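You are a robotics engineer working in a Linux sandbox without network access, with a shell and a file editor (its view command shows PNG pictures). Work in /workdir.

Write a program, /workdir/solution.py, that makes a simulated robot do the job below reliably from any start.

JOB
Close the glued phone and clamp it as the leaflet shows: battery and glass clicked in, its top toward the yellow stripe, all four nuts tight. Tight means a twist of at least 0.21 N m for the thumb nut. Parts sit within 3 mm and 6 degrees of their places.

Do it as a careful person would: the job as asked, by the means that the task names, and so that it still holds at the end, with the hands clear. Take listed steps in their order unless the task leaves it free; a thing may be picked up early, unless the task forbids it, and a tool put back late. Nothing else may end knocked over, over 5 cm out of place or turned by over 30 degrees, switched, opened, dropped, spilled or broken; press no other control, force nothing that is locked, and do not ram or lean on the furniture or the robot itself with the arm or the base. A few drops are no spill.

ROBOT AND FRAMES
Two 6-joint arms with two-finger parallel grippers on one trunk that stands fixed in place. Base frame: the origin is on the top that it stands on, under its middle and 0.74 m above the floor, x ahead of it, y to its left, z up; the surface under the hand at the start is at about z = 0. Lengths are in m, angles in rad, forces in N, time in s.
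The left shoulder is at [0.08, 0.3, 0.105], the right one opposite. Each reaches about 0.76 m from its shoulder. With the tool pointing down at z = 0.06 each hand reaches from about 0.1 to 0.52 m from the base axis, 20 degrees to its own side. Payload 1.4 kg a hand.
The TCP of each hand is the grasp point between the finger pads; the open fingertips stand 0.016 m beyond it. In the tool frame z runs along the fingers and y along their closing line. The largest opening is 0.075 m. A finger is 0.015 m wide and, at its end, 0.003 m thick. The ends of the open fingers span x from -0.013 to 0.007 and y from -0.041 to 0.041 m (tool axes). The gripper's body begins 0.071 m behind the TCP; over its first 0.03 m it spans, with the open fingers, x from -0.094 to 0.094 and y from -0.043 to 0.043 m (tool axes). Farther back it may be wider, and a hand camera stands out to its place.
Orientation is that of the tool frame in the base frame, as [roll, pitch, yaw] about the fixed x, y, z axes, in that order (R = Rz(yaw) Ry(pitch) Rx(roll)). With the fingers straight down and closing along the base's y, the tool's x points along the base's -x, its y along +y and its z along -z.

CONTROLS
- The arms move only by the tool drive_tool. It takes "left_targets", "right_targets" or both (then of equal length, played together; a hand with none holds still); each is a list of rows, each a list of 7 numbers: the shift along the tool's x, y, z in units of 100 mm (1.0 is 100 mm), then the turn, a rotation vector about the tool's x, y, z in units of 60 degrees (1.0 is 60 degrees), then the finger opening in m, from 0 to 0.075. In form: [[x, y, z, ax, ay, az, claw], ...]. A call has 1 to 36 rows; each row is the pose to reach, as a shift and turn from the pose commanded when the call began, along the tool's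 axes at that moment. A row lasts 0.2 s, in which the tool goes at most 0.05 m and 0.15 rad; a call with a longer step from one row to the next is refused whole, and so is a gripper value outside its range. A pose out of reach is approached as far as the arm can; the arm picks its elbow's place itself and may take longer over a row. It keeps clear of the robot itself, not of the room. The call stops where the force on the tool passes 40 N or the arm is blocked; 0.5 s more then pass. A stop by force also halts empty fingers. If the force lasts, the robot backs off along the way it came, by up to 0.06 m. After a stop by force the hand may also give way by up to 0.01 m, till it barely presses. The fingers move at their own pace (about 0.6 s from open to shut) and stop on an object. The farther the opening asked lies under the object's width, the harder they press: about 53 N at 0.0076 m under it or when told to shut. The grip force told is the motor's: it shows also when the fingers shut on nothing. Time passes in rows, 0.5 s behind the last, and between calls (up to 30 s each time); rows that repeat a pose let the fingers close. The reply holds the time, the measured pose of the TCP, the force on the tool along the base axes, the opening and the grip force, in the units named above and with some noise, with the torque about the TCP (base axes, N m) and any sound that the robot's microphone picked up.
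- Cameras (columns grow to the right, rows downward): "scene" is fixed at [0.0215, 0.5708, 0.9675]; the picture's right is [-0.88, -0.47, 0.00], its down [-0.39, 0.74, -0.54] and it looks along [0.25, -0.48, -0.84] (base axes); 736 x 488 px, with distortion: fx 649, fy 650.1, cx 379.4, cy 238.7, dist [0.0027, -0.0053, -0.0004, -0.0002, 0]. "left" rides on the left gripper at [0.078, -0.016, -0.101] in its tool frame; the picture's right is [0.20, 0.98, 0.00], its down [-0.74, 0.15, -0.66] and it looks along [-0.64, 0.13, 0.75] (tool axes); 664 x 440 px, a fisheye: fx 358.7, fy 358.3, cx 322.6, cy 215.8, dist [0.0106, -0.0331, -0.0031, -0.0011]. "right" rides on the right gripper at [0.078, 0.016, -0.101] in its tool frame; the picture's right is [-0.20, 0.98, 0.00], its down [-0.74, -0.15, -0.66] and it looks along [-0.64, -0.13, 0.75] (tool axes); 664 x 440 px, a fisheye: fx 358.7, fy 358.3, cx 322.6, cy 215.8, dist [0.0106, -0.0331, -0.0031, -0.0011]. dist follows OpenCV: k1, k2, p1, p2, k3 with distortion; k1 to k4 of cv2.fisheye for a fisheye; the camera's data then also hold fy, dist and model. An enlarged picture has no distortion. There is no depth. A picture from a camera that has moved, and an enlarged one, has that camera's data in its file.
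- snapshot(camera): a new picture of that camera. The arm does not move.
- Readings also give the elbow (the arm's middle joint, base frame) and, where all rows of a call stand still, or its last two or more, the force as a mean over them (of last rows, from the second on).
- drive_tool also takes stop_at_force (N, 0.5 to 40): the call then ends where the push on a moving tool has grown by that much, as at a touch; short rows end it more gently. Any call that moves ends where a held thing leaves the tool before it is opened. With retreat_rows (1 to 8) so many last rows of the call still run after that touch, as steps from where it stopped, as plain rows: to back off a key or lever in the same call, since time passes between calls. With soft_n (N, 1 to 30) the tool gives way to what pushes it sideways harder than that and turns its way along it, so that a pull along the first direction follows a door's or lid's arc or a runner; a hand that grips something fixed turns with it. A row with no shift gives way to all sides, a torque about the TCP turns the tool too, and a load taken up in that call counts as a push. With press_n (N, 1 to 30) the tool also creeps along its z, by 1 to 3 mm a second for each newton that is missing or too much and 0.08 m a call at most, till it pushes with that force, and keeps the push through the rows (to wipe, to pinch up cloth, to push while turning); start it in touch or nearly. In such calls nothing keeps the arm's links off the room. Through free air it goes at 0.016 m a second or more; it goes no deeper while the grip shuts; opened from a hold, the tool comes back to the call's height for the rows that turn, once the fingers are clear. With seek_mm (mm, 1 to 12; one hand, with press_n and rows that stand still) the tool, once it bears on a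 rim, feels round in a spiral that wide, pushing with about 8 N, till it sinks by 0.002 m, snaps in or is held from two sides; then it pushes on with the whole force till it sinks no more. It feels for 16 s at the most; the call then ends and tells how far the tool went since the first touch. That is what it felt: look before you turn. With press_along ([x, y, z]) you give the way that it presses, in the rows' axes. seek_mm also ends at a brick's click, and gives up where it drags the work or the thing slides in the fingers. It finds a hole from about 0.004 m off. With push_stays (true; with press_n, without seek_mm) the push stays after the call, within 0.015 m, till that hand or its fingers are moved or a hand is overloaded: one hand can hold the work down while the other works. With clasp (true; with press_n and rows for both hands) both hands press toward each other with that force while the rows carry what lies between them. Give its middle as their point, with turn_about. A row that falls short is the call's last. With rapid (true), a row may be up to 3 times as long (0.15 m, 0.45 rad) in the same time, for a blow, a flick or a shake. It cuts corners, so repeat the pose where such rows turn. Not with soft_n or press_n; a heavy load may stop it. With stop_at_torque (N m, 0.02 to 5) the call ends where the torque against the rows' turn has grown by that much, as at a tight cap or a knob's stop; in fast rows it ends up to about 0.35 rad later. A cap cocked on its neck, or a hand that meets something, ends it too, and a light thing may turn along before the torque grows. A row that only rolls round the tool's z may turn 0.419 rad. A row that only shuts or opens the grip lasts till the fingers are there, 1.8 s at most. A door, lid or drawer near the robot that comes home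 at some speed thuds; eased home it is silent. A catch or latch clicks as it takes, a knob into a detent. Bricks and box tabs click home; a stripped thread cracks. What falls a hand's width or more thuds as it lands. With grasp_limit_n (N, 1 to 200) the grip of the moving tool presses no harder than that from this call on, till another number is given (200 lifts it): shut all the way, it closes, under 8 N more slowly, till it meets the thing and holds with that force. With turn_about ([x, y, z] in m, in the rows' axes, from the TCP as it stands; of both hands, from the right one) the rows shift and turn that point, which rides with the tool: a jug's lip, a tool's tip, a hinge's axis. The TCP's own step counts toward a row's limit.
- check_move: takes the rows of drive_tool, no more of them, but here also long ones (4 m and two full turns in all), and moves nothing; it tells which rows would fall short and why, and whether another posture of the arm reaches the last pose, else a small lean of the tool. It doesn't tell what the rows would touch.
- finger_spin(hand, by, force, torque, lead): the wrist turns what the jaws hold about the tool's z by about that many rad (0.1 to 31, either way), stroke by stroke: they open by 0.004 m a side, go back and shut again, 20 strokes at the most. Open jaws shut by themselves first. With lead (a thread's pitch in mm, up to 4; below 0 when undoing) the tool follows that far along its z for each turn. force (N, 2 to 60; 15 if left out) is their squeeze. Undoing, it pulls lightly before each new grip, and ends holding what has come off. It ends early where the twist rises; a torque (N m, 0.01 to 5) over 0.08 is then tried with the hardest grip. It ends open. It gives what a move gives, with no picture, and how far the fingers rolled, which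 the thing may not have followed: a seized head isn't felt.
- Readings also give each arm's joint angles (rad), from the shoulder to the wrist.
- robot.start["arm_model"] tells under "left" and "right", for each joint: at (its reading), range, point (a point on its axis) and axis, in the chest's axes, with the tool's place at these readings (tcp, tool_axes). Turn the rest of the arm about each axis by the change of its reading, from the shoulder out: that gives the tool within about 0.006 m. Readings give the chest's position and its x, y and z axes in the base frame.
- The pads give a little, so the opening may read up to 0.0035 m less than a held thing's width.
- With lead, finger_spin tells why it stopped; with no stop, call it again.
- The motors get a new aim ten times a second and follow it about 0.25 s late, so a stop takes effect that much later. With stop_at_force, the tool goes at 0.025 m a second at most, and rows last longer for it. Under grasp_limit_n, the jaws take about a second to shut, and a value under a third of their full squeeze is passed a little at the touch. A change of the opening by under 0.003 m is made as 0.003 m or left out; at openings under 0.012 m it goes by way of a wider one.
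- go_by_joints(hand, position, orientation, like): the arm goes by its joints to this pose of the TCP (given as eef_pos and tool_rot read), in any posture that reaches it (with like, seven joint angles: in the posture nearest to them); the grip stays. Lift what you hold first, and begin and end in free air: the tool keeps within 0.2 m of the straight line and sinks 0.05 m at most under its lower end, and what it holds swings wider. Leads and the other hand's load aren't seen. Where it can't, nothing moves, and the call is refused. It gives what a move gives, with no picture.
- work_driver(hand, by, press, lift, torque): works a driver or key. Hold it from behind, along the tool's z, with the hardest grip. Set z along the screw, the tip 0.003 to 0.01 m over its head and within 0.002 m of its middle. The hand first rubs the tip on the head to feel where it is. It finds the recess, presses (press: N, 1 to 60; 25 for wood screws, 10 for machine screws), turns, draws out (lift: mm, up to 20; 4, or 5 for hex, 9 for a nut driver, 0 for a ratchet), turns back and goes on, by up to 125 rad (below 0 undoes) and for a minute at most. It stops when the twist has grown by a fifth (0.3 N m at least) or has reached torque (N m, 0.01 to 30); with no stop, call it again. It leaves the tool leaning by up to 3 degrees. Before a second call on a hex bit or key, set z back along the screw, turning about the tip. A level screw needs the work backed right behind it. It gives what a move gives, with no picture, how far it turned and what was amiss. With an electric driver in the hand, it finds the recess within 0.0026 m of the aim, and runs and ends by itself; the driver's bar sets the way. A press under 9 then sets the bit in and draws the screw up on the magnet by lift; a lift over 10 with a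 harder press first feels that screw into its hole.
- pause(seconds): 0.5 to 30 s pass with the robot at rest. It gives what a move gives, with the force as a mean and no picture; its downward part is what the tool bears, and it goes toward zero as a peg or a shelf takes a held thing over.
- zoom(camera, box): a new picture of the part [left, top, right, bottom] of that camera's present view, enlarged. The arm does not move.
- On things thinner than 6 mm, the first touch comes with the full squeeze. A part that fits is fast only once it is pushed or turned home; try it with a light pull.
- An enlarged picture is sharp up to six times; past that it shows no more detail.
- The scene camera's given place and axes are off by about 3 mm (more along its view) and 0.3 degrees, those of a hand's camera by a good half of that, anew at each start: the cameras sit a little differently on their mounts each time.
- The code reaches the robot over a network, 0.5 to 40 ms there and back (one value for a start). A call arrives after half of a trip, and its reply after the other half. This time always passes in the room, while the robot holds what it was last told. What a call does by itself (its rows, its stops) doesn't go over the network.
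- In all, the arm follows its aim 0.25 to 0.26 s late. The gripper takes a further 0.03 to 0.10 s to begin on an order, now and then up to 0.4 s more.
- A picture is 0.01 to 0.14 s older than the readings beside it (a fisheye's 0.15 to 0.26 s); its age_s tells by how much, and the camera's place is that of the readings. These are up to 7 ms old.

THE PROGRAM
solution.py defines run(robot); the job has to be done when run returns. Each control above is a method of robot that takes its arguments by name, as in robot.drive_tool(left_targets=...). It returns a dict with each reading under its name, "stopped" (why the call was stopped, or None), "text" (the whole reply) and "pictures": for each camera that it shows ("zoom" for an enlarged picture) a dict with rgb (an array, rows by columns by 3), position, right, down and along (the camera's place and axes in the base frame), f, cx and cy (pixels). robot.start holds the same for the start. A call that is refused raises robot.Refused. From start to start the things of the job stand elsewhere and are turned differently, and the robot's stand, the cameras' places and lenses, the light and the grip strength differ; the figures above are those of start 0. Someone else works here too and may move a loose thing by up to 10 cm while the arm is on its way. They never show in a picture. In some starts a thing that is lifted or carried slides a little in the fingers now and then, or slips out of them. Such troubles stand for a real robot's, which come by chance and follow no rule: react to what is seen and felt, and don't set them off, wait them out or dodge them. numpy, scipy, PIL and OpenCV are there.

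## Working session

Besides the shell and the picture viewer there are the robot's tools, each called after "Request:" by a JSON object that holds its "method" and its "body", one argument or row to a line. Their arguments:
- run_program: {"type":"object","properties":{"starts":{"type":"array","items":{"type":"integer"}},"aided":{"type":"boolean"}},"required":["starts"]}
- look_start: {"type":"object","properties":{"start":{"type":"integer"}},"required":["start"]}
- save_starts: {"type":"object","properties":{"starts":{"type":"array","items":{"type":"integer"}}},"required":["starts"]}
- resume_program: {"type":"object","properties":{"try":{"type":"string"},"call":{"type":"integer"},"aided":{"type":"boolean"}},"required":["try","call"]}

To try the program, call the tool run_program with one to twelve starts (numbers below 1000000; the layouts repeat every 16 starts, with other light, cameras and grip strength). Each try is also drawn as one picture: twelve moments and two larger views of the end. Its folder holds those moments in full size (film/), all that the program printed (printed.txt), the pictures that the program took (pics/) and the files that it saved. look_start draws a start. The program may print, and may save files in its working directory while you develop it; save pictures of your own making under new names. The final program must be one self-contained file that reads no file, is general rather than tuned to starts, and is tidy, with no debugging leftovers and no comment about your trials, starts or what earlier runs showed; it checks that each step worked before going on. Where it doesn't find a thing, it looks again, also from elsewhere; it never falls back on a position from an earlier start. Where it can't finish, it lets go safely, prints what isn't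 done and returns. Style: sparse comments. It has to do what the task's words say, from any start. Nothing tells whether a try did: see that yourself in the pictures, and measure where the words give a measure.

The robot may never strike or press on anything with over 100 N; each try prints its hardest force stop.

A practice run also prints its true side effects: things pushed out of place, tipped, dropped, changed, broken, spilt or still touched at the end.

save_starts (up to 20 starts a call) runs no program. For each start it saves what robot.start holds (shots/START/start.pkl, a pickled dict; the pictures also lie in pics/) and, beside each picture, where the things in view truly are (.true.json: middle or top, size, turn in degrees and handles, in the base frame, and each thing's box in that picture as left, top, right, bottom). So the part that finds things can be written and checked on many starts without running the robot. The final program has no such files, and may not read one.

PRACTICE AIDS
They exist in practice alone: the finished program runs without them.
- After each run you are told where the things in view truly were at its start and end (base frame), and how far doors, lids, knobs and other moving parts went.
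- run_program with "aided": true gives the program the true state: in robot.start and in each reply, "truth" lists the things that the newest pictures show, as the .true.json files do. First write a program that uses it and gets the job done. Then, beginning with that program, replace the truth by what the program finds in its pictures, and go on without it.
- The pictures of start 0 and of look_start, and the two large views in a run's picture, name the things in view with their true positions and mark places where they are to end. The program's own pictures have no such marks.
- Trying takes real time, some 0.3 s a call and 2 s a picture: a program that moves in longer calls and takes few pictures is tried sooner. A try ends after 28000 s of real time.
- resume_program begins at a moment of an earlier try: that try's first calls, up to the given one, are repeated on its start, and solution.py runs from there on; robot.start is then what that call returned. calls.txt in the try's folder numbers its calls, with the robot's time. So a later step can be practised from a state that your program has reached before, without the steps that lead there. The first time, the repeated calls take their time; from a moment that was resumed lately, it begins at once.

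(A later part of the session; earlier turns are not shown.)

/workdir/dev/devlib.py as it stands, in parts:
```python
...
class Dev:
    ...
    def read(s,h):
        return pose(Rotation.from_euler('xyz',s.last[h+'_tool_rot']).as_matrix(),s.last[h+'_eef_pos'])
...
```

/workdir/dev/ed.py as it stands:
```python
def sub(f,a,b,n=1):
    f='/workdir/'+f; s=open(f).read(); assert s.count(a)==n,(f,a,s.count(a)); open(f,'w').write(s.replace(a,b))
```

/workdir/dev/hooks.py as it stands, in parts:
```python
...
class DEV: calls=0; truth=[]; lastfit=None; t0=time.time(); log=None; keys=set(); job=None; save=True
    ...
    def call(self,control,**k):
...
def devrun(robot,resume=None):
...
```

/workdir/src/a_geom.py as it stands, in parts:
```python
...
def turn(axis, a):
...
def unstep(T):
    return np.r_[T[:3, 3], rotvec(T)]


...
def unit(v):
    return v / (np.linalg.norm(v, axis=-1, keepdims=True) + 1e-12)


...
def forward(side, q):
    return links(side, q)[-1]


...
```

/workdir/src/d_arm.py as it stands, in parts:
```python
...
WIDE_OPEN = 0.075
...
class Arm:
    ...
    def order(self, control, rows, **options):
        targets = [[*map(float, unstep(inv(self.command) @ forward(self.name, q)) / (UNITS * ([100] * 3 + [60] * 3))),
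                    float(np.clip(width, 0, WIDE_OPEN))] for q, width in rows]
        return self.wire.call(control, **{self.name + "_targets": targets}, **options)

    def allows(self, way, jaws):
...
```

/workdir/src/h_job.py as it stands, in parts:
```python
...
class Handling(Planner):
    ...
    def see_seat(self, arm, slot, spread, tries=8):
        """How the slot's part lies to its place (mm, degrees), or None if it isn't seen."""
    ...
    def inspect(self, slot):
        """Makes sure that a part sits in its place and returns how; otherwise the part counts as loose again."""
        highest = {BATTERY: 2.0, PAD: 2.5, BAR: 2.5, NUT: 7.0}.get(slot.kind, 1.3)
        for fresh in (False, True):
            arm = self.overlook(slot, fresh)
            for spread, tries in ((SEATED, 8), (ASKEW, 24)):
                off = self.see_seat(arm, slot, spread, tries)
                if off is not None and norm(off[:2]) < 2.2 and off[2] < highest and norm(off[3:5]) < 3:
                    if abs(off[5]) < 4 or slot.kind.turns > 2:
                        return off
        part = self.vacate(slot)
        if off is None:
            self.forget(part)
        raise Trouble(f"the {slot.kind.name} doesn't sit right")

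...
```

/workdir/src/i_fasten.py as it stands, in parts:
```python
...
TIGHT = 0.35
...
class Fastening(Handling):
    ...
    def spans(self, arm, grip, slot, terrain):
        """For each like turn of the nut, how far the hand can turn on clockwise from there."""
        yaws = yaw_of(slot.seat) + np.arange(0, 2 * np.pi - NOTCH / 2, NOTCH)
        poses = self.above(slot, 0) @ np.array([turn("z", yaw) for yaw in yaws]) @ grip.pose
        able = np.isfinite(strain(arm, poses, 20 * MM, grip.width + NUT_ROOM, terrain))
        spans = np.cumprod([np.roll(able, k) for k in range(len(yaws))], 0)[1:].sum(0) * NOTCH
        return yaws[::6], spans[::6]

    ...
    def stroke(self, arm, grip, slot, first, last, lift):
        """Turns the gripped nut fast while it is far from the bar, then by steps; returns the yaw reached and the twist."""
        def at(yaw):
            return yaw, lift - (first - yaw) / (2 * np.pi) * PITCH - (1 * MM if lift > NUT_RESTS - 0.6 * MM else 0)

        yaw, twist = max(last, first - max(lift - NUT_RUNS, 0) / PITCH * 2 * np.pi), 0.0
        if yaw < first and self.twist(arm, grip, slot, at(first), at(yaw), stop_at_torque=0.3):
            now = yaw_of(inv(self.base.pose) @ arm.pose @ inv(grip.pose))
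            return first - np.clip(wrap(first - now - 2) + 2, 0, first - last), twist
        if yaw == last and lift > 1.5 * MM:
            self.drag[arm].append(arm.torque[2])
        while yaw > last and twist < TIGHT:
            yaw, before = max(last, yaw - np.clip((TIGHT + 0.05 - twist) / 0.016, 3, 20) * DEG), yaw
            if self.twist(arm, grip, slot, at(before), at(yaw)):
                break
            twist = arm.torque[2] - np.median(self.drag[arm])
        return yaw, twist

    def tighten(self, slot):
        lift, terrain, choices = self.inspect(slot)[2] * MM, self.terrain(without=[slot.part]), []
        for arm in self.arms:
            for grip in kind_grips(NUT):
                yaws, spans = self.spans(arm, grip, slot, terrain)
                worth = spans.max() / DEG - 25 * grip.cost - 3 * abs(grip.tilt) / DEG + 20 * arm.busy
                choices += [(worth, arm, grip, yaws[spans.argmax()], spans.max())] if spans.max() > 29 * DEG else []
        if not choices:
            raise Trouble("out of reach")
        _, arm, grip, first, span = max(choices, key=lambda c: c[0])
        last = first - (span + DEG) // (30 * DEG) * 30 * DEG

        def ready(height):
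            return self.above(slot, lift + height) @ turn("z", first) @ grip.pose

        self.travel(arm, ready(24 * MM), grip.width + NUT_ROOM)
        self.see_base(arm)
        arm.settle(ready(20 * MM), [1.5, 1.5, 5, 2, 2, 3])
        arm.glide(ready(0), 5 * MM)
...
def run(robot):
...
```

```bash
cd /workdir; awk -F'[][]' '($2>=1500 && $2<=1553) || ($2>=1628 && $2<=1648)|| ($2>=1665 && $2<=1684)' runs/023_start50/log.txt | grep -E "twist|settle|stroke" | cut -c1-150; sed -n 1,400p src/c_parts.py | grep -n -A14 "NUT = "
```

```text
[1501]   twist [4.3 1.  1.9] [-0.05  0.15  0.07] open 25.0 j6 -23 z 75.4 
[1502]   twist [3.8 1.6 2.3] [-0.17  0.16  0.09] open 25.0 j6 -3 z 75.4 
[1503]   twist [-3.9 -2.8  0.2] [ 0.02 -0.01  0.06] open 25.0 j6 16 z 75.5 
[1504]   twist [-2.8 -2.1  0. ] [ 0.14 -0.16  0.07] open 25.0 j6 37 z 75.2 
[1505]   twist [-3.2 -2.3  0. ] [0.   0.05 0.02] open 25.0 j6 47 z 74.8 
[1505]  = stroke 3.073,-0.02 | right tilt25 slot12:nut
[1507]   twist [-4.4 -1.7 -1.5] [-0.06 -0.05 -0.04] open 37.9 j6 -44 z 74.7 
[1509]  settle 0 [ 1.2  0.4 -0.2  0.  -0.1 -0.1] -> [ 1.2  0.4 -0.2  0.  -0.1 -0.1]
[1511]   twist [ 1.8 -0.5  1.6] [ 0.06 -0.12  0.1 ] open 25.0 j6 -23 z 75.9 
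[1512]   twist [ 1.7 -0.2  2. ] [0.01 0.01 0.29] open 25.0 j6 -5 z 75.7 
[1513]   twist [-3.  -3.3 -0. ] [-0.03  0.14  0.44] open 25.0 j6 4 z 75.3 
[1513]  = stroke 3.782,0.4 | right tilt25 slot12:nut
[1525]  settle 1 [ 1.5  2.1 -6.7  0.  -0.3  0.2] -> [-0.5  0.1 -4.  -0.4 -0.2  0.1]
[1530]  settle 2 [-0.7  1.7  7.3  0.4 -0.3 -0.3] -> [ 1.1  0.2  1.  -0.4 -0.2 -0.2]
[1532]   twist [4.5 0.9 0.6] [0.15 0.2  0.09] open 26.2 j6 -5 z 72.6 
[1533]   twist [ 0.7 -1.   0.1] [0.07 0.08 0.31] open 25.1 j6 4 z 74.0 
[1533]  = stroke -2.488,0.27 | right tilt20 slot12:nut
[1535]   twist [-1.1 -0.4 -0.2] [-0.01  0.04 -0.03] open 38.1 j6 -24 z 74.6 
[1541]  settle 4 [ 2.3  1.2 -0.   0.1 -0.2 -0.2] -> [ 1.2  1.1  2.9 -0.2 -0.3 -0. ]
[1543]   twist [2.6 0.4 0.5] [0.03 0.05 0.11] open 26.2 j6 -5 z 72.3 
[1544]   twist [-0.  -1.1  0.4] [0.07 0.13 0.27] open 25.1 j6 4 z 73.7 
[1544]  = stroke -2.488,0.23 | right tilt20 slot12:nut
[1546]   twist [-3.6 -1.3 -1.2] [ 0.02 -0.02 -0.01] open 38.1 j6 -24 z 75.0 
[1550]  settle 2 [ 1.6  2.   0.  -0.  -0.2  0. ] -> [-0.3  0.8  0.6 -0.2 -0.  -0.1]
[1552]   twist [ 0.3 -1.1 -1.6] [0.11 0.13 0.1 ] open 26.2 j6 -5 z 74.5 
[1553]   twist [ 0.2 -1.1  0.3] [0.14 0.1  0.28] open 25.0 j6 4 z 74.1 
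[1553]  = stroke -2.488,0.24 | right tilt20 slot12:nut
[1628]   twist [ 1.3 -0.1  0.2] [ 0.05  0.08 -0.04] open 25.3 j6 5 z 73.4 
[1628]  = stroke -2.488,-0.08 | right tilt20 slot12:nut
[1630]   twist [-4.3 -1.6 -1.2] [ 0.01  0.   -0.03] open 38.2 j6 -24 z 75.2 
[1633]  settle 1 [ 1.7  1.7 -0.1  0.1 -0.2  0.2] -> [-1.3  0.1  0.  -0.4  0.4  0.1]
[1635]   twist [2.9 0.2 0.2] [0.01 0.06 0.31] open 26.7 j6 -7 z 75.0 
[1636]   twist [-2.5 -1.6 -0.3] [0.08 0.04 0.01] open 25.8 j6 3 z 75.1 
[1637]   twist [2.7 1.4 1.6] [-0.03  0.07 -0.06] open 25.4 j6 5 z 74.9 
[1637]  = stroke -2.488,-0.1 | right tilt20 slot12:nut
[1639]   twist [-2.1 -1.  -0.4] [-0.05 -0.01 -0.01] open 38.6 j6 -24 z 73.7 
[1643]  settle 2 [ 2.   1.   1.6  0.  -0.2  0.2] -> [ 0.7  0.1  0.4 -0.2 -0.3  0.5]
[1645]   twist [ 1.8 -0.2  0.1] [-0.02  0.1   0.31] open 26.7 j6 -6 z 74.9 
[1646]   twist [ 0.2 -0.6 -0. ] [0.03 0.03 0.04] open 25.8 j6 3 z 74.9 
[1647]   twist [-0.8 -0.8  0. ] [-0.01  0.03  0.01] open 25.6 j6 5 z 75.3 
[1647]  = stroke -2.488,-0.03 | right tilt20 slot12:nut
[1669]  settle 4 [ 3.  -0.1  4.5  0.1 -0.1 -0.1] -> [1.8 0.8 1.8 0.4 0.3 0.2]
[1671]   twist [4.8 1.4 1.5] [0.02 0.13 0.36] open 26.9 j6 -7 z 72.9 
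[1672]   twist [-1.3 -1.9 -0.2] [ 0.02 -0.02  0.31] open 26.7 j6 -2 z 73.8 
[1673]   twist [ 0.9 -0.6  0.1] [-0.03  0.02  0.12] open 26.2 j6 4 z 73.6 
[1673]  = stroke -2.478,0.08 | right tilt20 slot12:nut
[1675]   twist [-3.9 -1.3 -1.1] [-0.02 -0.04 -0.02] open 38.2 j6 -25 z 75.3 
[1680]  settle 3 [ 2.   2.4 -0.2  0.2 -0.2  0.1] -> [-1.2 -0.4  1.2 -0.6  0.4 -0.1]
[1682]   twist [3.  0.3 0.2] [-0.02  0.08  0.45] open 26.9 j6 -8 z 74.3 
[1682]  = stroke -2.303,0.41 | right tilt20 slot12:nut
212:NUT = Kind("nut", nut_shape(), (YELLOW, 0, 13, 22, 22, 8, 0.2), (0.22, -0.9), 0.7, 12, [(0, 0, 4, 0, 27.3, 0)])
213-KINDS = [BASE, PHONE, GLASS, CRADLE, BAR, PAD, BATTERY, NUT, SLEEVE]
214-STAND = 12 * MM
```

```bash
cd /workdir; cat src/c_parts.py
```

```text
# ---------------------------------------------------------------- the parts (mm; z = 0 at the foot)

X_AXIS, Y_AXIS = np.eye(3)[:2]
STUDS = [(-42, -55), (42, 55), (42, -55), (-42, 55)]
PLATE, STUD_TOP = 15, 60


def mirrored(shape, sign, a, b, n1, n2, outer, crease):
    m = np.array([1, sign, 1])
    a, b = (a, b)[::sign]
    shape.edge(m * a, m * b, m * unit(np.array(n1, float)), m * unit(np.array(n2, float)), outer, crease)


def base_shape():
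    s = Shape(3.0, graze=0.4)
    s.prism(rect(-95, 95, -70, 70), 0.5, 14.5, DARK, None)
    s.decal(rect(-90.1, -82, -60, 60), 15.1, YELLOW)
    s.spacing = 1.5
    for x, y in STUDS:
        s.block(ring(x, y, 2.5, 8), PLATE, STUD_TOP)
        s.rod(x, y, 3, 46, 59, ANY)
        s.rod(x, y, 2.7, 20, 43, ANY)
        s.decal(ring(x, y, 2.2, 10), 60.3, ANY)
        s.decal(ring(np.sign(x) * 42.7, np.sign(y) * 18, 1.4, 8), 22.3, BRIGHT)
    return s


def cradle_shape():
    s = Shape(1.5)
    floor, knee, top = 7.5, 19.5, 22.5
    s.block(rect(-22, 22, -36, 36), 0, floor)
    s.rim(rect(-22, 22, -36, 36), 0, GREEN, None, up=-1)
    s.corners(rect(-22, 22, -36, 36), 0, floor, GREEN)
    s.solid([[x, y, z] for y in (-36, 36) for x, z in [(14, floor), (22, floor), (22, top), (17, top), (14, knee)]])
    back, side = unit(np.array([-1.0, 0, 1])), (0, -1, 1)
    s.edge([-22, 36, floor], [-22, -36, floor], UP, -X_AXIS, GREEN, BRIGHT)
    s.edge([22, -36, top], [22, 36, top], UP, X_AXIS, GREEN, BRIGHT)
    s.edge([17, 36, top], [17, -36, top], UP, back, GREEN, BRIGHT)
    s.edge([14, 29.7, knee], [14, -29.7, knee], back, -X_AXIS, GREEN, BRIGHT)
    for g in (1, -1):
        s.solid([[x, g * y, z] for x in (-8, 14)
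                 for y, z in [(29.7, floor), (36, floor), (36, top), (32.7, top), (29.7, knee)]])
        mirrored(s, g, [-8, 36, floor], [-22, 36, floor], UP, Y_AXIS, GREEN, BRIGHT)
        mirrored(s, g, [14, 36, top], [-8, 36, top], UP, Y_AXIS, GREEN, BRIGHT)
        mirrored(s, g, [22, 36, top], [17, 36, top], UP, Y_AXIS, GREEN, BRIGHT)
        mirrored(s, g, [-8, 36, top], [-8, 32.7, top], UP, -X_AXIS, GREEN, BRIGHT)
        mirrored(s, g, [-8, 32.7, top], [14, 32.7, top], UP, side, None, BRIGHT)
        mirrored(s, g, [-8, 29.7, knee], [14, 29.7, knee], side, -Y_AXIS, None, BRIGHT)
        mirrored(s, g, [-8, 36, floor], [-8, 36, top], Y_AXIS, -X_AXIS, GREEN, None)
        mirrored(s, g, [22, 36, floor], [22, 36, top], X_AXIS, Y_AXIS, GREEN, None)
        s.hole(-8, g * 18, 3.7, floor, -GREEN / 2 - BRIGHT)
    return s


def phone_shape():
    s = Shape(2.0)
    outline = rounded(64, 29, 8)
    s.block(outline, 0, 1.3)
    for g in (1, -1):
        s.block(rect(-58, 58, *sorted([g * 27.6, g * 29])), 0, 7)
        s.block(rect(*sorted([g * 62.6, g * 64]), -23, 23), 0, 7)
    s.rim(outline, 0.2, COPPER, None, up=-1)
    for inset, cue in ((0.36, -BRIGHT), (1.08, BRIGHT)):
        s.decal(rounded(64 - inset, 29 - inset, 8 - inset), 7.1, cue)
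    s.spacing = 1.0
    for inlay, cue in ((rect(-59, -41.1, -24, 24), GREEN), (rect(45.45, 58.45, -23, 23), DARK)):
        s.block(inlay, 1.3, 4.45)
        s.rim(inlay, 4.45, cue, None)
        s.rim(inlay, 1.4, cue, None, up=-1)
    for chip in (rect(-55.4, -46.5, 9.5, 18.5), rect(-55.9, -44.05, -20, -0.1)):
        s.decal(chip, 5.03, -GREEN)
    return s


def battery_shape():
    """A box whose edges are rounded, each in facets of 30 degrees."""
    s, r = Shape(graze=0.0), 0.9
    s.block(rect(-38.7, 38.7, -16.7, 16.7), 0.3, 3.7)
    for out, half, length in [(g * axis, *size) for g in (1, -1) for axis, *size in ((X_AXIS, 39, 16), (Y_AXIS, 17, 38))]:
        along, s.spacing = np.cross(UP, out) * length, length / 16
        for angle in range(15, 180, 30):
            n1, n, n2 = (np.cos(a * DEG) * UP + np.sin(a * DEG) * out for a in (angle - 15, angle, angle + 15))
            at = (half - r) * out + (4 - r if angle < 90 else r) * UP + r * n
            s.edge(at - along, at + along, n1, n2, WHITE if angle < 90 else BLUE, BRIGHT if angle == 45 else None)
    return s


def glass_shape():
    s = Shape(2.0)
    s.prism(rounded(64, 29, 7.7), 1.5, 4, WHITE, None)
    s.decal(rect(-48, 52, -26, 26), 4, -WHITE)
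    s.edge([-26, -24, 4], [-26, 24, 4], UP, UP, None, YELLOW)
    s.decal(rect(-57.6, -54.6, -9, 9), 4, -BRIGHT)
    return s


def pad_shape():
    s = Shape(2.0)
    outline = rounded(63.5, 28.5, 8)
    s.block(outline, 0, 10)
    s.rim(outline, 10, (BLUE + WHITE) / 2, BRIGHT)
    s.rim(outline, 0, COPPER, None, up=-1)
    for a, b in zip(outline, np.roll(outline, -1, 0)):
        n = unit(np.array([b[1] - a[1], a[0] - b[0], 0]))
        s.edge([*a, 4.2], [*b, 4.2], n, n, None, -COPPER)
    s.prism(rect(-17.5, 17.5, -8.8, 8.8), 10, 25.5, -BRIGHT, None)
    return s


def sleeve_shape():
    s = Shape(1.0)
    s.block(ring(0, 0, 10), 0, 28)
    s.rim(ring(0, 0, 10.03, 40), 28, ANY, ANY)
    s.rim(ring(0, 0, 10.03, 40), 0, ANY, None, up=-1)
    s.rod(0, 0, 10, 1, 27, ANY)
    s.hole(0, 0, 3.6, 28)
    return s


def bar_shape():
    s = Shape(1.5)
    s.prism(rect(-10, 10, -67, 67), 0, 10, BLUE)
    for y in (-55, 55):
        s.hole(0, y, 3.8, 10, -BLUE / 2 - BRIGHT)
    return s


def nut_shape():
    s = Shape(1.0)
    s.prism(ring(0, 0, 14.1, 12), 5, 15, YELLOW, ANY)
    s.hole(0, 0, 3.4, 15)
    s.block(ring(0, 0, 8), 0, 5)
    s.rim(ring(0, 0, 8), 0, YELLOW, None, up=-1)
    return s


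def finger_shape(g):
    """The finger on the +y (g = 1) or -y side, its pad at y = 0."""
    s = Shape(1.5, graze=0.02)
    mirrored(s, g, [-7.15, -0.2, 13], [-44.1, 1.72, -29], -Y_AXIS, (-1, 0, 0.8), -BRIGHT, None)
    mirrored(s, g, [4, -0.2, 15], [-4, -0.2, 15], -Y_AXIS, UP, -BRIGHT, None)
    mirrored(s, g, [6.84, 3.7, 10], [7.19, 8.48, -16], (0, 1, 0.2), X_AXIS, -BRIGHT, None)
    mirrored(s, g, [7.28, 12.04, -23], [7.13, 21.39, -45], (0, 1, 0.5), X_AXIS, -BRIGHT, None)
    for sections in ([(15, -5.4, 0, 2.8), (-19, -35, 1.2, 9.5)], [(-19, -35, 1.2, 9.5), (-46, -59, 2.4, 22)],
                     [(-46, -59, 2.4, 22), (-62, -92, 2.8, 24)]):
        s.solid([[x, g * y, z] for z, back, inner, outer in sections for x in (back, 7.2) for y in (inner, outer)])
    return s


def palm_shape():
    s = Shape()
    s.block(rect(-94, 16, -50, 50), -100, -56)
    return s


def leaflet_shape():
    """Origin at the middle of its foot, x toward the wall that it leans to."""
    s, lean = Shape(8.0), 30 * DEG
    s.decal(rect(-210, 210, 0, 301), 0, WHITE)
    for dark in ([[-194, 206], [-123, 188], [-105, 228], [-169, 244]], [[-77, 33], [7, 10], [28, 57], [-47, 75]],
                 rect(81, 174, 11, 80)):
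        s.decal(np.array(dark, float), 0, -BRIGHT)
    axes = np.array([[0, -1, 0], [np.sin(lean), 0, np.cos(lean)], [-np.cos(lean), 0, np.sin(lean)]])
    s.edges[:, :6] = s.edges[:, :6] @ axes
    s.edges[:, 0, 2] += 2 * MM
    return s


FINGERS = {g: finger_shape(g) for g in (1, -1)}
PALM = palm_shape()
LEAFLET = leaflet_shape()
TIP = 16 * MM


class Kind:
    """A sort of part; lengths are given in mm.

    mark:  a patch that stands out from its surround: cue, x, z, length, width, gap to the surround, least contrast
    tint:  the log of red and of blue over green in that patch
    proof: the share of its edges that a picture has to show
    turns: how many turns about z leave it alike
    grips: x, y, height of the fingertips, yaw, width, cost
    give:  how far the fingertips may be off that height
    room:  how much wider than the part the fingers open to take it
    mat:   the dark mat on whose stand it is laid out"""

    def __init__(self, name, shape, mark, tint, proof, turns=1, grips=(), give=1.2, room=14, mat=None):
        self.name, self.shape, self.mark, self.tint, self.proof = name, shape, mark, np.array(tint), proof
        self.turns, self.grips, self.give, self.room, self.mat = turns, grips, give, room * MM, mat
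        self.size = shape.points.max(0)
        self.height = self.size[2]
        self.radius = np.linalg.norm(shape.points[:, :2], axis=1).max()
        self.alike = np.array([turn("z", 2 * np.pi * k / turns) for k in range(turns)])


BASE = Kind("base", base_shape(), (YELLOW, -86, 15, 6, 120, 6, 0.25), (0.22, -1.1), 0.6)
CRADLE = Kind("cradle", cradle_shape(), (GREEN, 0, 12, 44, 70, 10, 0.15), (-0.57, -0.37), 0.6, 1,
              [(18, 0, 10.5, yaw, 8, 0) for yaw in (90, -90)] + [(1, y, 10.5, 180, 6.3, 2) for y in (-32.85, 32.85)])
PHONE = Kind("phone", phone_shape(), (COPPER, 2, 2, 84, 54, 9, 0.1), (0.27, -0.46), 0.64, 1,
             [(0, 0, z, yaw, 58, cost) for yaw in (0, 180) for z, cost in ((-1, 0), (2, 1))], mat=rect(-85, 85, -47, 143))
BATTERY = Kind("battery", battery_shape(), (WHITE, 0, 4, 74, 32, 4, 0.08), (0, -0.01), 0.64, 2,
               [(0, 0, 0.8, 0, 34, 0)], 0.6, 8, mat=rect(-85, 85, -149, 149))
GLASS = Kind("glass", glass_shape(), (YELLOW, -37, 4, 20, 46, 3, 0.25), (0.25, -1.3), 0.82, 1,
             [(0, 0, 0.8, yaw, 58, 0) for yaw in (0, 180)], 0.6, mat=rect(-85, 85, -143, 47))
PAD = Kind("pad", pad_shape(), (-BRIGHT, 0, 20, 34, 18, 7, 0.25), (0, -0.02), 0.66, 2,
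           [(0, 0, 13, 0, 17.6, 0), (0, 0, 13, 90, 35, 0.5)])
SLEEVE = Kind("sleeve", sleeve_shape(), (-BRIGHT, 0, 28, 5, 5, 2, 0.08), (0.03, -0.08), 0.72, 24, [(0, 0, 15, 0, 20, 0)], 1.6)
BAR = Kind("bar", bar_shape(), (BLUE, 0, 8, 18, 128, 6, 0.25), (-0.33, 0.47), 0.8, 2,
           [(0, y, 2.5, 90, 20, abs(y) / 20) for y in (0, -20, 20)])
NUT = Kind("nut", nut_shape(), (YELLOW, 0, 13, 22, 22, 8, 0.2), (0.22, -0.9), 0.7, 12, [(0, 0, 4, 0, 27.3, 0)])
KINDS = [BASE, PHONE, GLASS, CRADLE, BAR, PAD, BATTERY, NUT, SLEEVE]
STAND = 12 * MM
```

```bash
cd /workdir; cat src/f_find.py src/gg_survey.py
```

```text
# ---------------------------------------------------------------- first guesses from colours

CELL = 2 * MM
STRIP = 4 * MM


def top_view(picture, camera, low, high, z):
    """Log colours of the plane at height z between two corners; rows run along y."""
    x, y = np.meshgrid(np.arange(low[0], high[0], CELL, np.float32), np.arange(low[1], high[1], CELL, np.float32))
    uv = picture.project(apply(inv(camera), np.stack([x, y, np.full_like(x, z)], -1))).astype(np.float32)
    image = picture.blurred(max(0.7, 0.4 * CELL * picture.focal[0] / camera[2, 3]))
    return np.log(cv2.remap(image, uv, None, cv2.INTER_LINEAR, borderMode=cv2.BORDER_REPLICATE) + 8)


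def contrast(plane, length, width, gap):
    """How far the mean in a box tops the highest of the means in four strips round it."""
    def mean(a, b):
        return cv2.blur(plane, tuple(2 * int(v / CELL / 2) + 1 for v in (a, b)))

    ends, sides = mean(STRIP, width), mean(length, STRIP)
    far = [int(round((v / 2 + gap + STRIP / 2) / CELL)) for v in (length, width)]
    around = [np.roll(strip, g * n, axis) for strip, n, axis in ((ends, far[0], 1), (sides, far[1], 0)) for g in (1, -1)]
    return mean(length, width) - np.max(around, 0)


def marks(colours, kind):
    """Cells and turns at which a kind's mark stands out, the clearest first."""
    cue, _, _, length, width, gap, least = kind.mark
    plane = colours @ cue.astype(np.float32)
    size, found = np.array(plane.shape[::-1]), []
    for degrees in range(0, 180, 10) if length != width else [0]:
        M = cv2.getRotationMatrix2D((0, 0), degrees, 1)
        corners = rect(0, size[0], 0, size[1]) @ M[:, :2].T
        M[:, 2] = -corners.min(0)
        turned = cv2.warpAffine(plane, M, tuple(int(v) for v in np.ptp(corners, axis=0)), borderMode=cv2.BORDER_REPLICATE)
        score = contrast(turned, length * MM, width * MM, gap * MM)
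        peaks = (score > least) & (score == cv2.dilate(score, np.ones((9, 9))))
        cells = (np.argwhere(peaks)[:, ::-1] - M[:, 2]) @ M[:, :2]
        found += [(s, cell, degrees * DEG) for s, cell in zip(score[peaks], cells) if (cell > 2).all() and (cell < size - 3).all()]
    best = []
    for _, cell, yaw in sorted(found, key=lambda f: -f[0]):
        if all(norm(cell - other) * CELL > max(length, width, 30) * MM / 2 for other, _ in best):
            best.append((cell, yaw))
    return best


def tinted(picture, kind, T):
    """Whether a kind's mark has its colour, with the part at this pose before the camera."""
    _, x, z, length, width, _, _ = kind.mark
    length, width = (14, 14) if kind is SLEEVE else (0.6 * length, 0.6 * width)
    points = MM * np.array([(x + a * length, b * width, z) for a in np.linspace(-0.5, 0.5, 5) for b in np.linspace(-0.5, 0.5, 5)])
    uv = picture.project(apply(T, points)).astype(np.float32)
    logs = np.log(np.median(cv2.remap(picture.blurred(0.7), uv[None], None, cv2.INTER_LINEAR)[0], 0) + 8)
    return norm(logs[::2] - logs[1] - kind.tint) < 0.15 + 0.38 * norm(kind.tint)


# ---------------------------------------------------------------- finding things

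ANYWHERE = np.array([3e4, 3e4, 0, 0, 0, 1e4])
HALF_TABLE = 0.65


class Survey(Bench):
    def __init__(self, robot):
        super().__init__(robot)
        self.leaflet = self.spots = self.probe = None
        self.views, self.mats, self.surveyed = [], [], False

    def find_leaflet(self):
        """The leaflet stands at the middle of the table's far side; a wall runs along the table's left edge."""
        for eye in [self.scene, self.scene, *self.arms]:
            picture, fits = self.wire.picture(eye.name), []
            for x in np.arange(0.42, 0.72, 0.03):
                for y in np.arange(-0.33, 0.34, 0.03):
                    fits.append(Body(LEAFLET, inv(eye.camera()) @ shift(x, y, 0), spread=loose(15, 15, 2, 0.3, 0.3, 1)))
                    fit([picture], fits[-1:], (24, 12, 5))
            best = max(fits, key=lambda b: b.matched)
            if best.support > 0.62:
                self.leaflet = shift(*(eye.camera() @ best.pose)[:2, 3], 0)
                break
            self.park_both()
        else:
            raise Trouble("can't find the leaflet")
        slabs = [(rect(x - 12, 250, -222, 222), (x + 4) * 1.75) for x in range(0, 150, 4)]
        slabs += [(rect(-900, 400, HALF_TABLE / MM - 10, 1200), 300), (rect(190, 500, -1200, 1200), 300)]
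        self.fixtures += [apply(self.leaflet, MM * np.c_[outline, np.full(4, z)]) for outline, z in slabs]
        grid = np.array([(x, y, 0) for x in np.arange(0.06, 0.68, 0.02) for y in np.arange(-0.9, 0.9, 0.02)])
        self.spots = grid[self.on_table(grid, 0.03)]

    def on_table(self, points, margin=0.0):
        x, y, _ = apply(inv(self.leaflet), points).T
        behind = (x > -margin) & (np.abs(y) < 0.21 + margin)
        return (np.abs(y) < HALF_TABLE - margin) & (x < 0.2 - margin) & (np.asarray(points).T[0] > margin) & ~behind

    def in_view(self, eye, camera, points):
        X = apply(inv(camera), points)
        shown = self.first[eye.name].shows(X, 8)
        for body in eye.hand() if eye is not self.scene else ():
            back = inv(body.pose)
            shown[shown] = ~body.shape.hides(back[:3, 3], apply(back, X[shown]), 1 * MM)
        return shown

    def list_views(self, arm):
        """High poses of a hand, each with the spots of the table that it shows well."""
        terrain, cloud, root = self.terrain(), hand_cloud(WIDE_OPEN), ROOT[arm.name] * [1, 1, 0]
        for az in np.arange(-105, 106, 15) * DEG:
            for r in (0.16, 0.22, 0.28, 0.34, 0.40):
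                for roll in np.arange(-90, 91, 45) * DEG:
                    poses = np.array([tool_down(root + [r * np.cos(az), r * np.sin(az), z], az + roll) for z in (0.17, 0.15, 0.13)])
                    q = arm.joints(poses)
                    good = (leeway(q) > 2 * DEG) & (terrain.clearance(poses, cloud, 25) > 0.02)
                    good &= guard_room(arm.name, q, WIDE_OPEN) > 20 * MM
                    T = poses[good.argmax()]
                    if good.any() and T[0, 3] > 0.1 and T[1, 3] * np.sign(root[1]) > -0.08 and terrain.elbow_room(arm, q[good])[0]:
                        camera = T @ arm.mount
                        shown = np.linalg.norm(self.spots - camera[:3, 3], axis=1) < 1.6 * camera[2, 3]
                        for x, y in ring(0, 0, 0.03, 4):
                            shown[shown] = self.in_view(arm, camera, self.spots[shown] + [x, y, 0])
                        self.views.append((arm, T, q[good.argmax()], shown))

    # ------------------------------------------------------------ one picture

    def guesses(self, eye, picture, kinds):
        """Where the marks of these kinds stand out: the kind, and the mark's pose before the camera."""
        camera = eye.camera()
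        spots = self.spots[self.in_view(eye, camera, self.spots)]
        if eye is not self.scene:
            spots = spots[np.linalg.norm(spots - camera[:3, 3], axis=1) < 2 * camera[2, 3]]
        if not len(spots):
            return
        low = spots.min(0) - 0.06
        colours = top_view(picture, camera, low, spots.max(0) + 0.06, 15 * MM)
        for kind in kinds:
            found = np.array([flat(*(low[:2] + cell * CELL), 15 * MM, yaw) for cell, yaw in marks(colours, kind)]).reshape(-1, 4, 4)
            found = inv(camera) @ found[self.in_view(eye, camera, found[:, :3, 3]) & self.on_table(found[:, :3, 3])]
            found = [T for T in found if tinted(picture, kind, T @ shift(-kind.mark[1] * MM, 0, -kind.mark[2] * MM))]
            yield from ((kind, T) for T in found[:12 if kind is SLEEVE else 6])

    def taken(self, eye, kind, T):
        """Whether a known thing already accounts for what is seen there."""
        for part in self.lying():
            off = apply(inv(part.pose), T[:3, 3])[:2]
            if part.kind is kind:
                spread = self.belief.expect(eye, part)[1][:2]
                if off @ np.linalg.solve(spread @ spread.T + np.eye(2) * (8 * MM) ** 2, off) < 9:
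                    return True
            if part.kind is not BASE and kind is not BAR and part.kind.radius > kind.radius:
                if (np.abs(off) < 0.8 * part.kind.size[:2]).all():
                    return True
        return any(s.part and s.kind is kind and norm((self.base.pose @ s.seat - T)[:2, 3]) < 28 * MM for s in self.slots)

    def confirm(self, eye, picture, kind, mark, height, sigma):
        """Fits a kind at a guess, as lying at this height, and looks closer; returns the new part or None."""
        origin, mark = eye.camera()[:3, 3], eye.camera() @ mark
        ray = mark[:3, 3] - origin
        place = origin + ray * (height + kind.mark[2] * MM - origin[2]) / ray[2]
        turns = {1: (0, 180), 12: (0, 10, 20)}.get(kind.turns, (0,))
        poses = [flat(*place[:2], height, yaw_of(mark) + a * DEG) @ shift(-kind.mark[1] * MM, 0, 0) for a in turns]
        if any(self.taken(eye, kind, T) for T in poses):
            return None
        part = self.probe = self.probe or Part(self.belief, kind, poses[0], sigma)
        part.kind = kind

        def attempt(T):
            part.put(T, np.maximum(sigma, ANYWHERE))
            self.belief.pin(eye, part, 6)
            return self.match(eye, [picture], part, tries=3)

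        bodies, gain = attempt(max(poses, key=lambda T: attempt(T)[0][part].matched) if len(poses) > 1 else poses[0])
        body = bodies[part]
        if not self.proven(body, kind, 0.1) or not tinted(picture, kind, body.pose):
            return None
        fit([self.zoom(eye, apply(eye.camera() @ body.pose, kind.shape.points))], list(bodies.values()), (2, 1.2))
        if not self.proven(body, kind) or self.taken(eye, kind, eye.camera() @ body.pose):
            return None
        self.parts.append(part)
        self.probe = None
        self.trust(eye, part, bodies, gain)
        return part

    @staticmethod
    def proven(body, kind, grace=0.0):
        enough = 0.3 if kind is BASE else 0.7 if kind.radius < 0.05 else 0.55
        return body.support > kind.proof - grace and body.shown > enough and norm(body.z) < 5

    def review(self, eye, picture):
        """Learns about the arm from the known parts in a picture, and drops those that are gone."""
        for part in sorted(self.lying(), key=lambda p: -p.kind.radius):
            camera = eye.camera()
            if self.in_view(eye, camera, part.pose[None, :3, 3])[0]:
                bodies, gain = self.match(eye, [picture], part)
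                if self.proven(bodies[part], part.kind):
                    self.trust(eye, part, bodies, gain)
                elif eye is not self.scene and bodies[part].shown > 0.8 and norm((camera - part.pose)[:3, 3]) < 1.6 * camera[2, 3]:
                    if not self.look(eye, part):
                        self.forget(part)

    def spot(self, eye, kinds, laid_out=False):
        """Adds the new parts of these kinds that a picture shows; laid out, they are still where they were put for the job."""
        picture = self.wire.picture(eye.name)
        self.review(eye, picture)
        for kind, mark in list(self.guesses(eye, picture, kinds)):
            if kind is BASE:
                rests = [] if self.base in self.parts else [(0, ON_TABLE)]
            elif laid_out and kind is not PAD:
                rests = [(0 if kind.mat is None else STAND, ON_TABLE)]
            else:
                rests = [(5 * MM, ANYHOW)]
                if self.base and norm((eye.camera() @ mark - self.base.pose)[:2, 3]) < BASE.radius:
                    rests += [(z * MM, ANYHOW) for z in (18, 32, 46)]
            for height, sigma in rests:
                part = self.confirm(eye, picture, kind, mark, height, sigma)
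                if part:
                    self.base = part if kind is BASE else self.base
                    if kind.mat is not None and abs(part.pose[2, 3] - STAND) < 4 * MM and not part.moves:
                        self.mats.append(apply(part.pose, MM * np.c_[kind.mat, np.zeros(4)]))
                    break

    # ------------------------------------------------------------ many pictures

    def missing(self):
        """The kinds of which fewer parts are known than the job takes."""
        return [k for k in KINDS if sum(p.kind is k for p in self.parts) < max(sum(s.kind is k for s in self.slots), 1)]

    def search(self, kinds, found, near=None, laid_out=False, limit=36):
        """Goes from view to view, the most promising first, till found() holds."""
        def worth(view):
            arm, _, q, shown = view
            return need[shown].sum() / (1 + 0.25 * np.abs(q - arm.link)[[0, 5]].sum() + 0.4 * (not arm.busy))

        need, views = np.ones(len(self.spots)), [view for view in self.views if not view[0].setbacks(view[2])]
        if near is not None:
            need += 40 * np.exp(-(np.linalg.norm(self.spots - near, axis=1) / 0.11) ** 2)
        for _ in range(limit):
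            if found():
                break
            arm, T, _, shown = views.pop(int(np.argmax([worth(view) for view in views])))
            self.travel(arm, T, None if arm.held else WIDE_OPEN)
            self.spot(arm, kinds, laid_out)
            need[shown] *= 0.15
        return found()

    def seek(self, kind):
        """Makes sure that a loose part of this kind is known."""
        def found():
            return any(p.kind is kind for p in self.lying())

        near = self.lost.get(kind, self.leaflet[:3, 3] - [0.2, 0, 0] if kind is BASE else None)
        for limit in (6, 30):
            if not self.search([kind], found, near, limit=limit):
                self.park_both()
                self.spot(self.scene, [kind])
        if not found():
            raise Stuck(f"can't find the {kind.name}")

    def calibrate(self, arm):
        """Views the base with the wrist rolled three ways."""
        terrain, root = self.terrain(), ROOT[arm.name] * [1, 1, 0]
        out = (self.base.pose[:3, 3] - root) * [1, 1, 0]
        for roll, height in ((0, 0.14), (55, 0.13), (-55, 0.12), (0, 0.11)):
            p = root + unit(out) * min(norm(out) - 0.03, 0.46) + height * UP
            T = tool_down(p, np.arctan2(out[1], out[0]) + roll * DEG * (1 if norm(out) < 0.52 else 0.6))
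            q = arm.reach(T)[None]
            if terrain.clearance(arm.model(q, arm.x), hand_cloud(WIDE_OPEN), 15)[0] > 0.01 and not arm.setbacks(q)[0]:
                self.travel(arm, T)
                self.look(arm, self.base, tries=14)

    def survey(self):
        if not self.views:
            self.find_leaflet()
            self.park_both()
            self.wire.pause()
            for arm in self.arms:
                self.find_fingers(arm, [self.first[arm.name], self.wire.picture(arm.name)])
                self.list_views(arm)
        self.spot(self.scene, [BASE])
        self.seek(BASE)
        for arm in sorted(self.arms, key=lambda a: norm(self.base.pose[:3, 3] - ROOT[a.name])):
            self.calibrate(arm)
        self.search(KINDS, lambda: not self.missing(), laid_out=True, limit=22)
        self.surveyed = True
```

```bash
cd /workdir; cat solution.py dev/load.py dev/ed.py; grep -h "= stroke" runs/02[0-3]*/log.txt | sed 's/.*stroke [^,]*,//; s/ .*//' | awk '$1>=0.35{printf "%.2f\n",$1}' | sort -n | awk '{a[NR]=$1} END{print NR, a[int(NR/2)], a[int(NR*.9)], a[NR-2],a[NR-1],a[NR]}'
```

```text
exec(open('/workdir/dev/load.py').read())
_run=run
def run(robot):
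    globals()['run']=_run; devrun(robot)
import glob as _g
for _f in sorted(_g.glob('/workdir/src/*.py')): exec(compile(open(_f).read(),_f,'exec'))
exec(compile(open('/workdir/dev/hooks.py').read(),'hooks','exec'))
def sub(f,a,b,n=1):
    f='/workdir/'+f; s=open(f).read(); assert s.count(a)==n,(f,a,s.count(a)); open(f,'w').write(s.replace(a,b))
91 0.44 0.62 0.65 0.67 0.80
```

```bash
cd /workdir; python3 - <<'E'
exec(open('dev/ed.py').read())
sub('src/d_arm.py','''        targets = [[*map(float, unstep(inv(self.command) @ forward(self.name, q)) / (UNITS * ([100] * 3 + [60] * 3))),
                    float(np.clip(width, 0, WIDE_OPEN))] for q, width in rows]
        return self.wire.call(control, **{self.name + "_targets": targets}, **options)
''','''        steps = np.array([unstep(inv(self.command) @ forward(self.name, q)) for q, _ in rows])
        # A check takes the turns literally, so they must run on past half a turn.
        for before, now in zip(steps[:, 3:], steps[1:, 3:]) if control == "check_move" else ():
            now += unit(now) * 2 * np.pi * np.round((before - now) @ unit(now) / (2 * np.pi))
        targets = np.c_[steps / (UNITS * ([100] * 3 + [60] * 3)), np.clip([width for _, width in rows], 0, WIDE_OPEN)]
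        return self.wire.call(control, **{self.name + "_targets": targets.tolist()}, **options)
''')
sub('src/i_fasten.py','np.clip((TIGHT + 0.05 - twist) / 0.016, 3, 20)','np.clip((TIGHT + 0.05 - twist) / 0.02, 3, 15)')
sub('src/i_fasten.py','''                worth = spans.max() / DEG - 25 * grip.cost - 3 * abs(grip.tilt) / DEG + 20 * arm.busy
                choices += [(worth, arm, grip, yaws[spans.argmax()], spans.max())] if spans.max() > 29 * DEG else []
''','''                span = (spans.max() / DEG + 1) // 30 * 30
                worth = span - 90 * (span < 60) - 25 * grip.cost - 3 * abs(grip.tilt) / DEG + 20 * arm.busy
                choices += [(worth, arm, grip, yaws[spans.argmax()], span * DEG)] if span else []
''')
sub('src/i_fasten.py','last = first - (span + DEG) // (30 * DEG) * 30 * DEG','last = first - span')
sub('src/h_job.py','''                off = self.see_seat(arm, slot, spread, tries)
''','''                off = self.see_seat(arm, slot, np.r_[spread[:5], 8] if slot.kind is NUT else spread, tries)
''')
E
cat > dev/build.py <<'E'
import glob,sys
s=''.join(open(f).read() for f in sorted(glob.glob('/workdir/src/*.py')))
mode=sys.argv[1]
if mode=='log':
    s+='\n\n'+open('/workdir/dev/hooks.py').read()+'\n_run=run\ndef run(robot):\n    globals()["run"]=_run; devrun(robot)\n'
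open('/workdir/solution.py','w').write(s)
E
cp solution.py dev/stub.py; cat dev/t14.py | head -40; sed -n 1,60p dev/fake.py
```

```text
exec(open('/workdir/dev/fake.py').read())
for s in map(int,sys.argv[1:]):
    job=fakejob(s); t=time.time(); print(s,dryrun(job),f'{time.time()-t:.0f}s',flush=True)
# offline check of the planner on all layouts, with true places
exec(open('/workdir/dev/load.py').read())
import json,glob
def things(s):
    out=[]
    for f in sorted(glob.glob(f'/workdir/shots/{s}/pics/*.true.json')):
        for t in json.load(open(f))['things']:
            if not any(o['name']==t['name'] and norm(np.array(o['centre'])-t['centre'])<0.004 for o in out): out.append(t)
    return out
class R: pass
def fakejob(s):
    r=R(); r.start=pickle.load(open(f'/workdir/shots/{s}/start.pkl','rb')); job=Job(r)
    job.wire.picture=lambda n,box=None: job.first[n]; job.find_leaflet()
    def add(k,T):
        p=Part(job.belief,k,T,ON_TABLE); job.parts.append(p)
        if k is BASE: job.base=p
        if k.mat is not None: job.mats.append(apply(T,MM*np.c_[k.mat,np.zeros(4)]))
    for t in things(s):
        if t['name'] in NAMES: add(NAMES[t['name']],truepose(t))
    if not any(p.kind is GLASS for p in job.parts): add(GLASS,[p for p in job.parts if p.kind is PHONE][0].pose@shift(0,0.096,0))
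    return job
def dryrun(job):
    out=[]
    def follow(self,way,jaws=None,rest=2):
        g=guard_room(self.name,np.array(way),0.06).min()
        if g<3*MM: out.append(f'!g{g*1000:.0f}')
        self.link=way[-1]; self.command=forward(self.name,way[-1])
    Arm.follow=follow; Arm.allows=lambda *a: True; job.wire.pause=lambda: None
    job.park_both()
    def do(m):
        arm=m.arm; g=m.part.pose@m.way_in@m.grip.pose; above=m.part.kind.height-apply(m.grip.pose,[0,0,TIP])[2]+8*MM
        job.travel(arm,raised(g,above+14*MM),WIDE_OPEN,g); arm.link=arm.reach(raised(g,0.018)); arm.held,arm.grip=m.part,inv(m.grip.pose)
        try:
            if m.slot: T=job.above(m.slot,max(m.slot.entry+14*MM,STUD_TOP*MM+6*MM-m.slot.pose[2,3]))@m.way_out@m.grip.pose
            else: T=raised(m.way_out,0.03)@m.grip.pose
            job.travel(arm,T)
        finally: arm.held=None
    for slot0 in job.slots:
        kind=slot0.kind
        if not any(p.kind is kind for p in job.lying()):
            out.append('?'+kind.name); slot=[x for x in job.slots if x.kind is kind and not x.part][0]; job.assign(Part(job.belief,kind,np.eye(4),ON_TABLE),slot,np.eye(4)); continue
        for _ in range(10):
            m=job.choose(kind)
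            if not m: break
            try: do(m)
            except Trouble as e: out.append(f'NOWAY({m.part.kind.name}{m.arm.name[0]}{m.grip.tilt/DEG:.0f})'); m=None; continue
            if m.slot: break
            m.part.pose=m.way_out; m.part.moves+=1; out.append(f'>{m.part.kind.name[:3]}{m.arm.name[0]}{m.grip.tilt/DEG:.0f}/{m.cost:.1f}')
        if m and m.slot:
            job.assign(m.part,m.slot,m.way_out); x=''
            if kind is NUT:
                te=job.terrain(without=[m.part]); x='[%d@%d]'%max((int(job.spans(a,g,m.slot,te)[1].max()/DEG),-abs(g.tilt/DEG)) for a in job.arms for g in kind_grips(NUT))
            if m.cost>1.5 or x: out.append(f'{kind.name[:3]}{m.arm.name[0]}{m.grip.tilt/DEG:.0f}/{m.cost:.1f}'+x)
        else:
            out.append(kind.name.upper()); job.assign([p for p in job.lying() if p.kind is kind][0],[x for x in job.slots if x.kind is kind and not x.part][0],np.eye(4))
    return ' '.join(out)
```

```bash
cd /workdir; python3 dev/t14.py 7 2>&1 | tail -2; python3 dev/build.py log; python3 -c "
import ast;ast.parse(open('solution.py').read())"
```

```text
7 >crar0/4.6 cral30/2.8 phol-10/1.6 slel-20/1.9 ?sleeve ?sleeve barl25/2.9 nutr0/0.1[230@0] nutl10/0.3[210@-5] nutl20/1.2[130@-29] >nutr-25/5.5 nutr20/1.2[124@-25] 5s
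```

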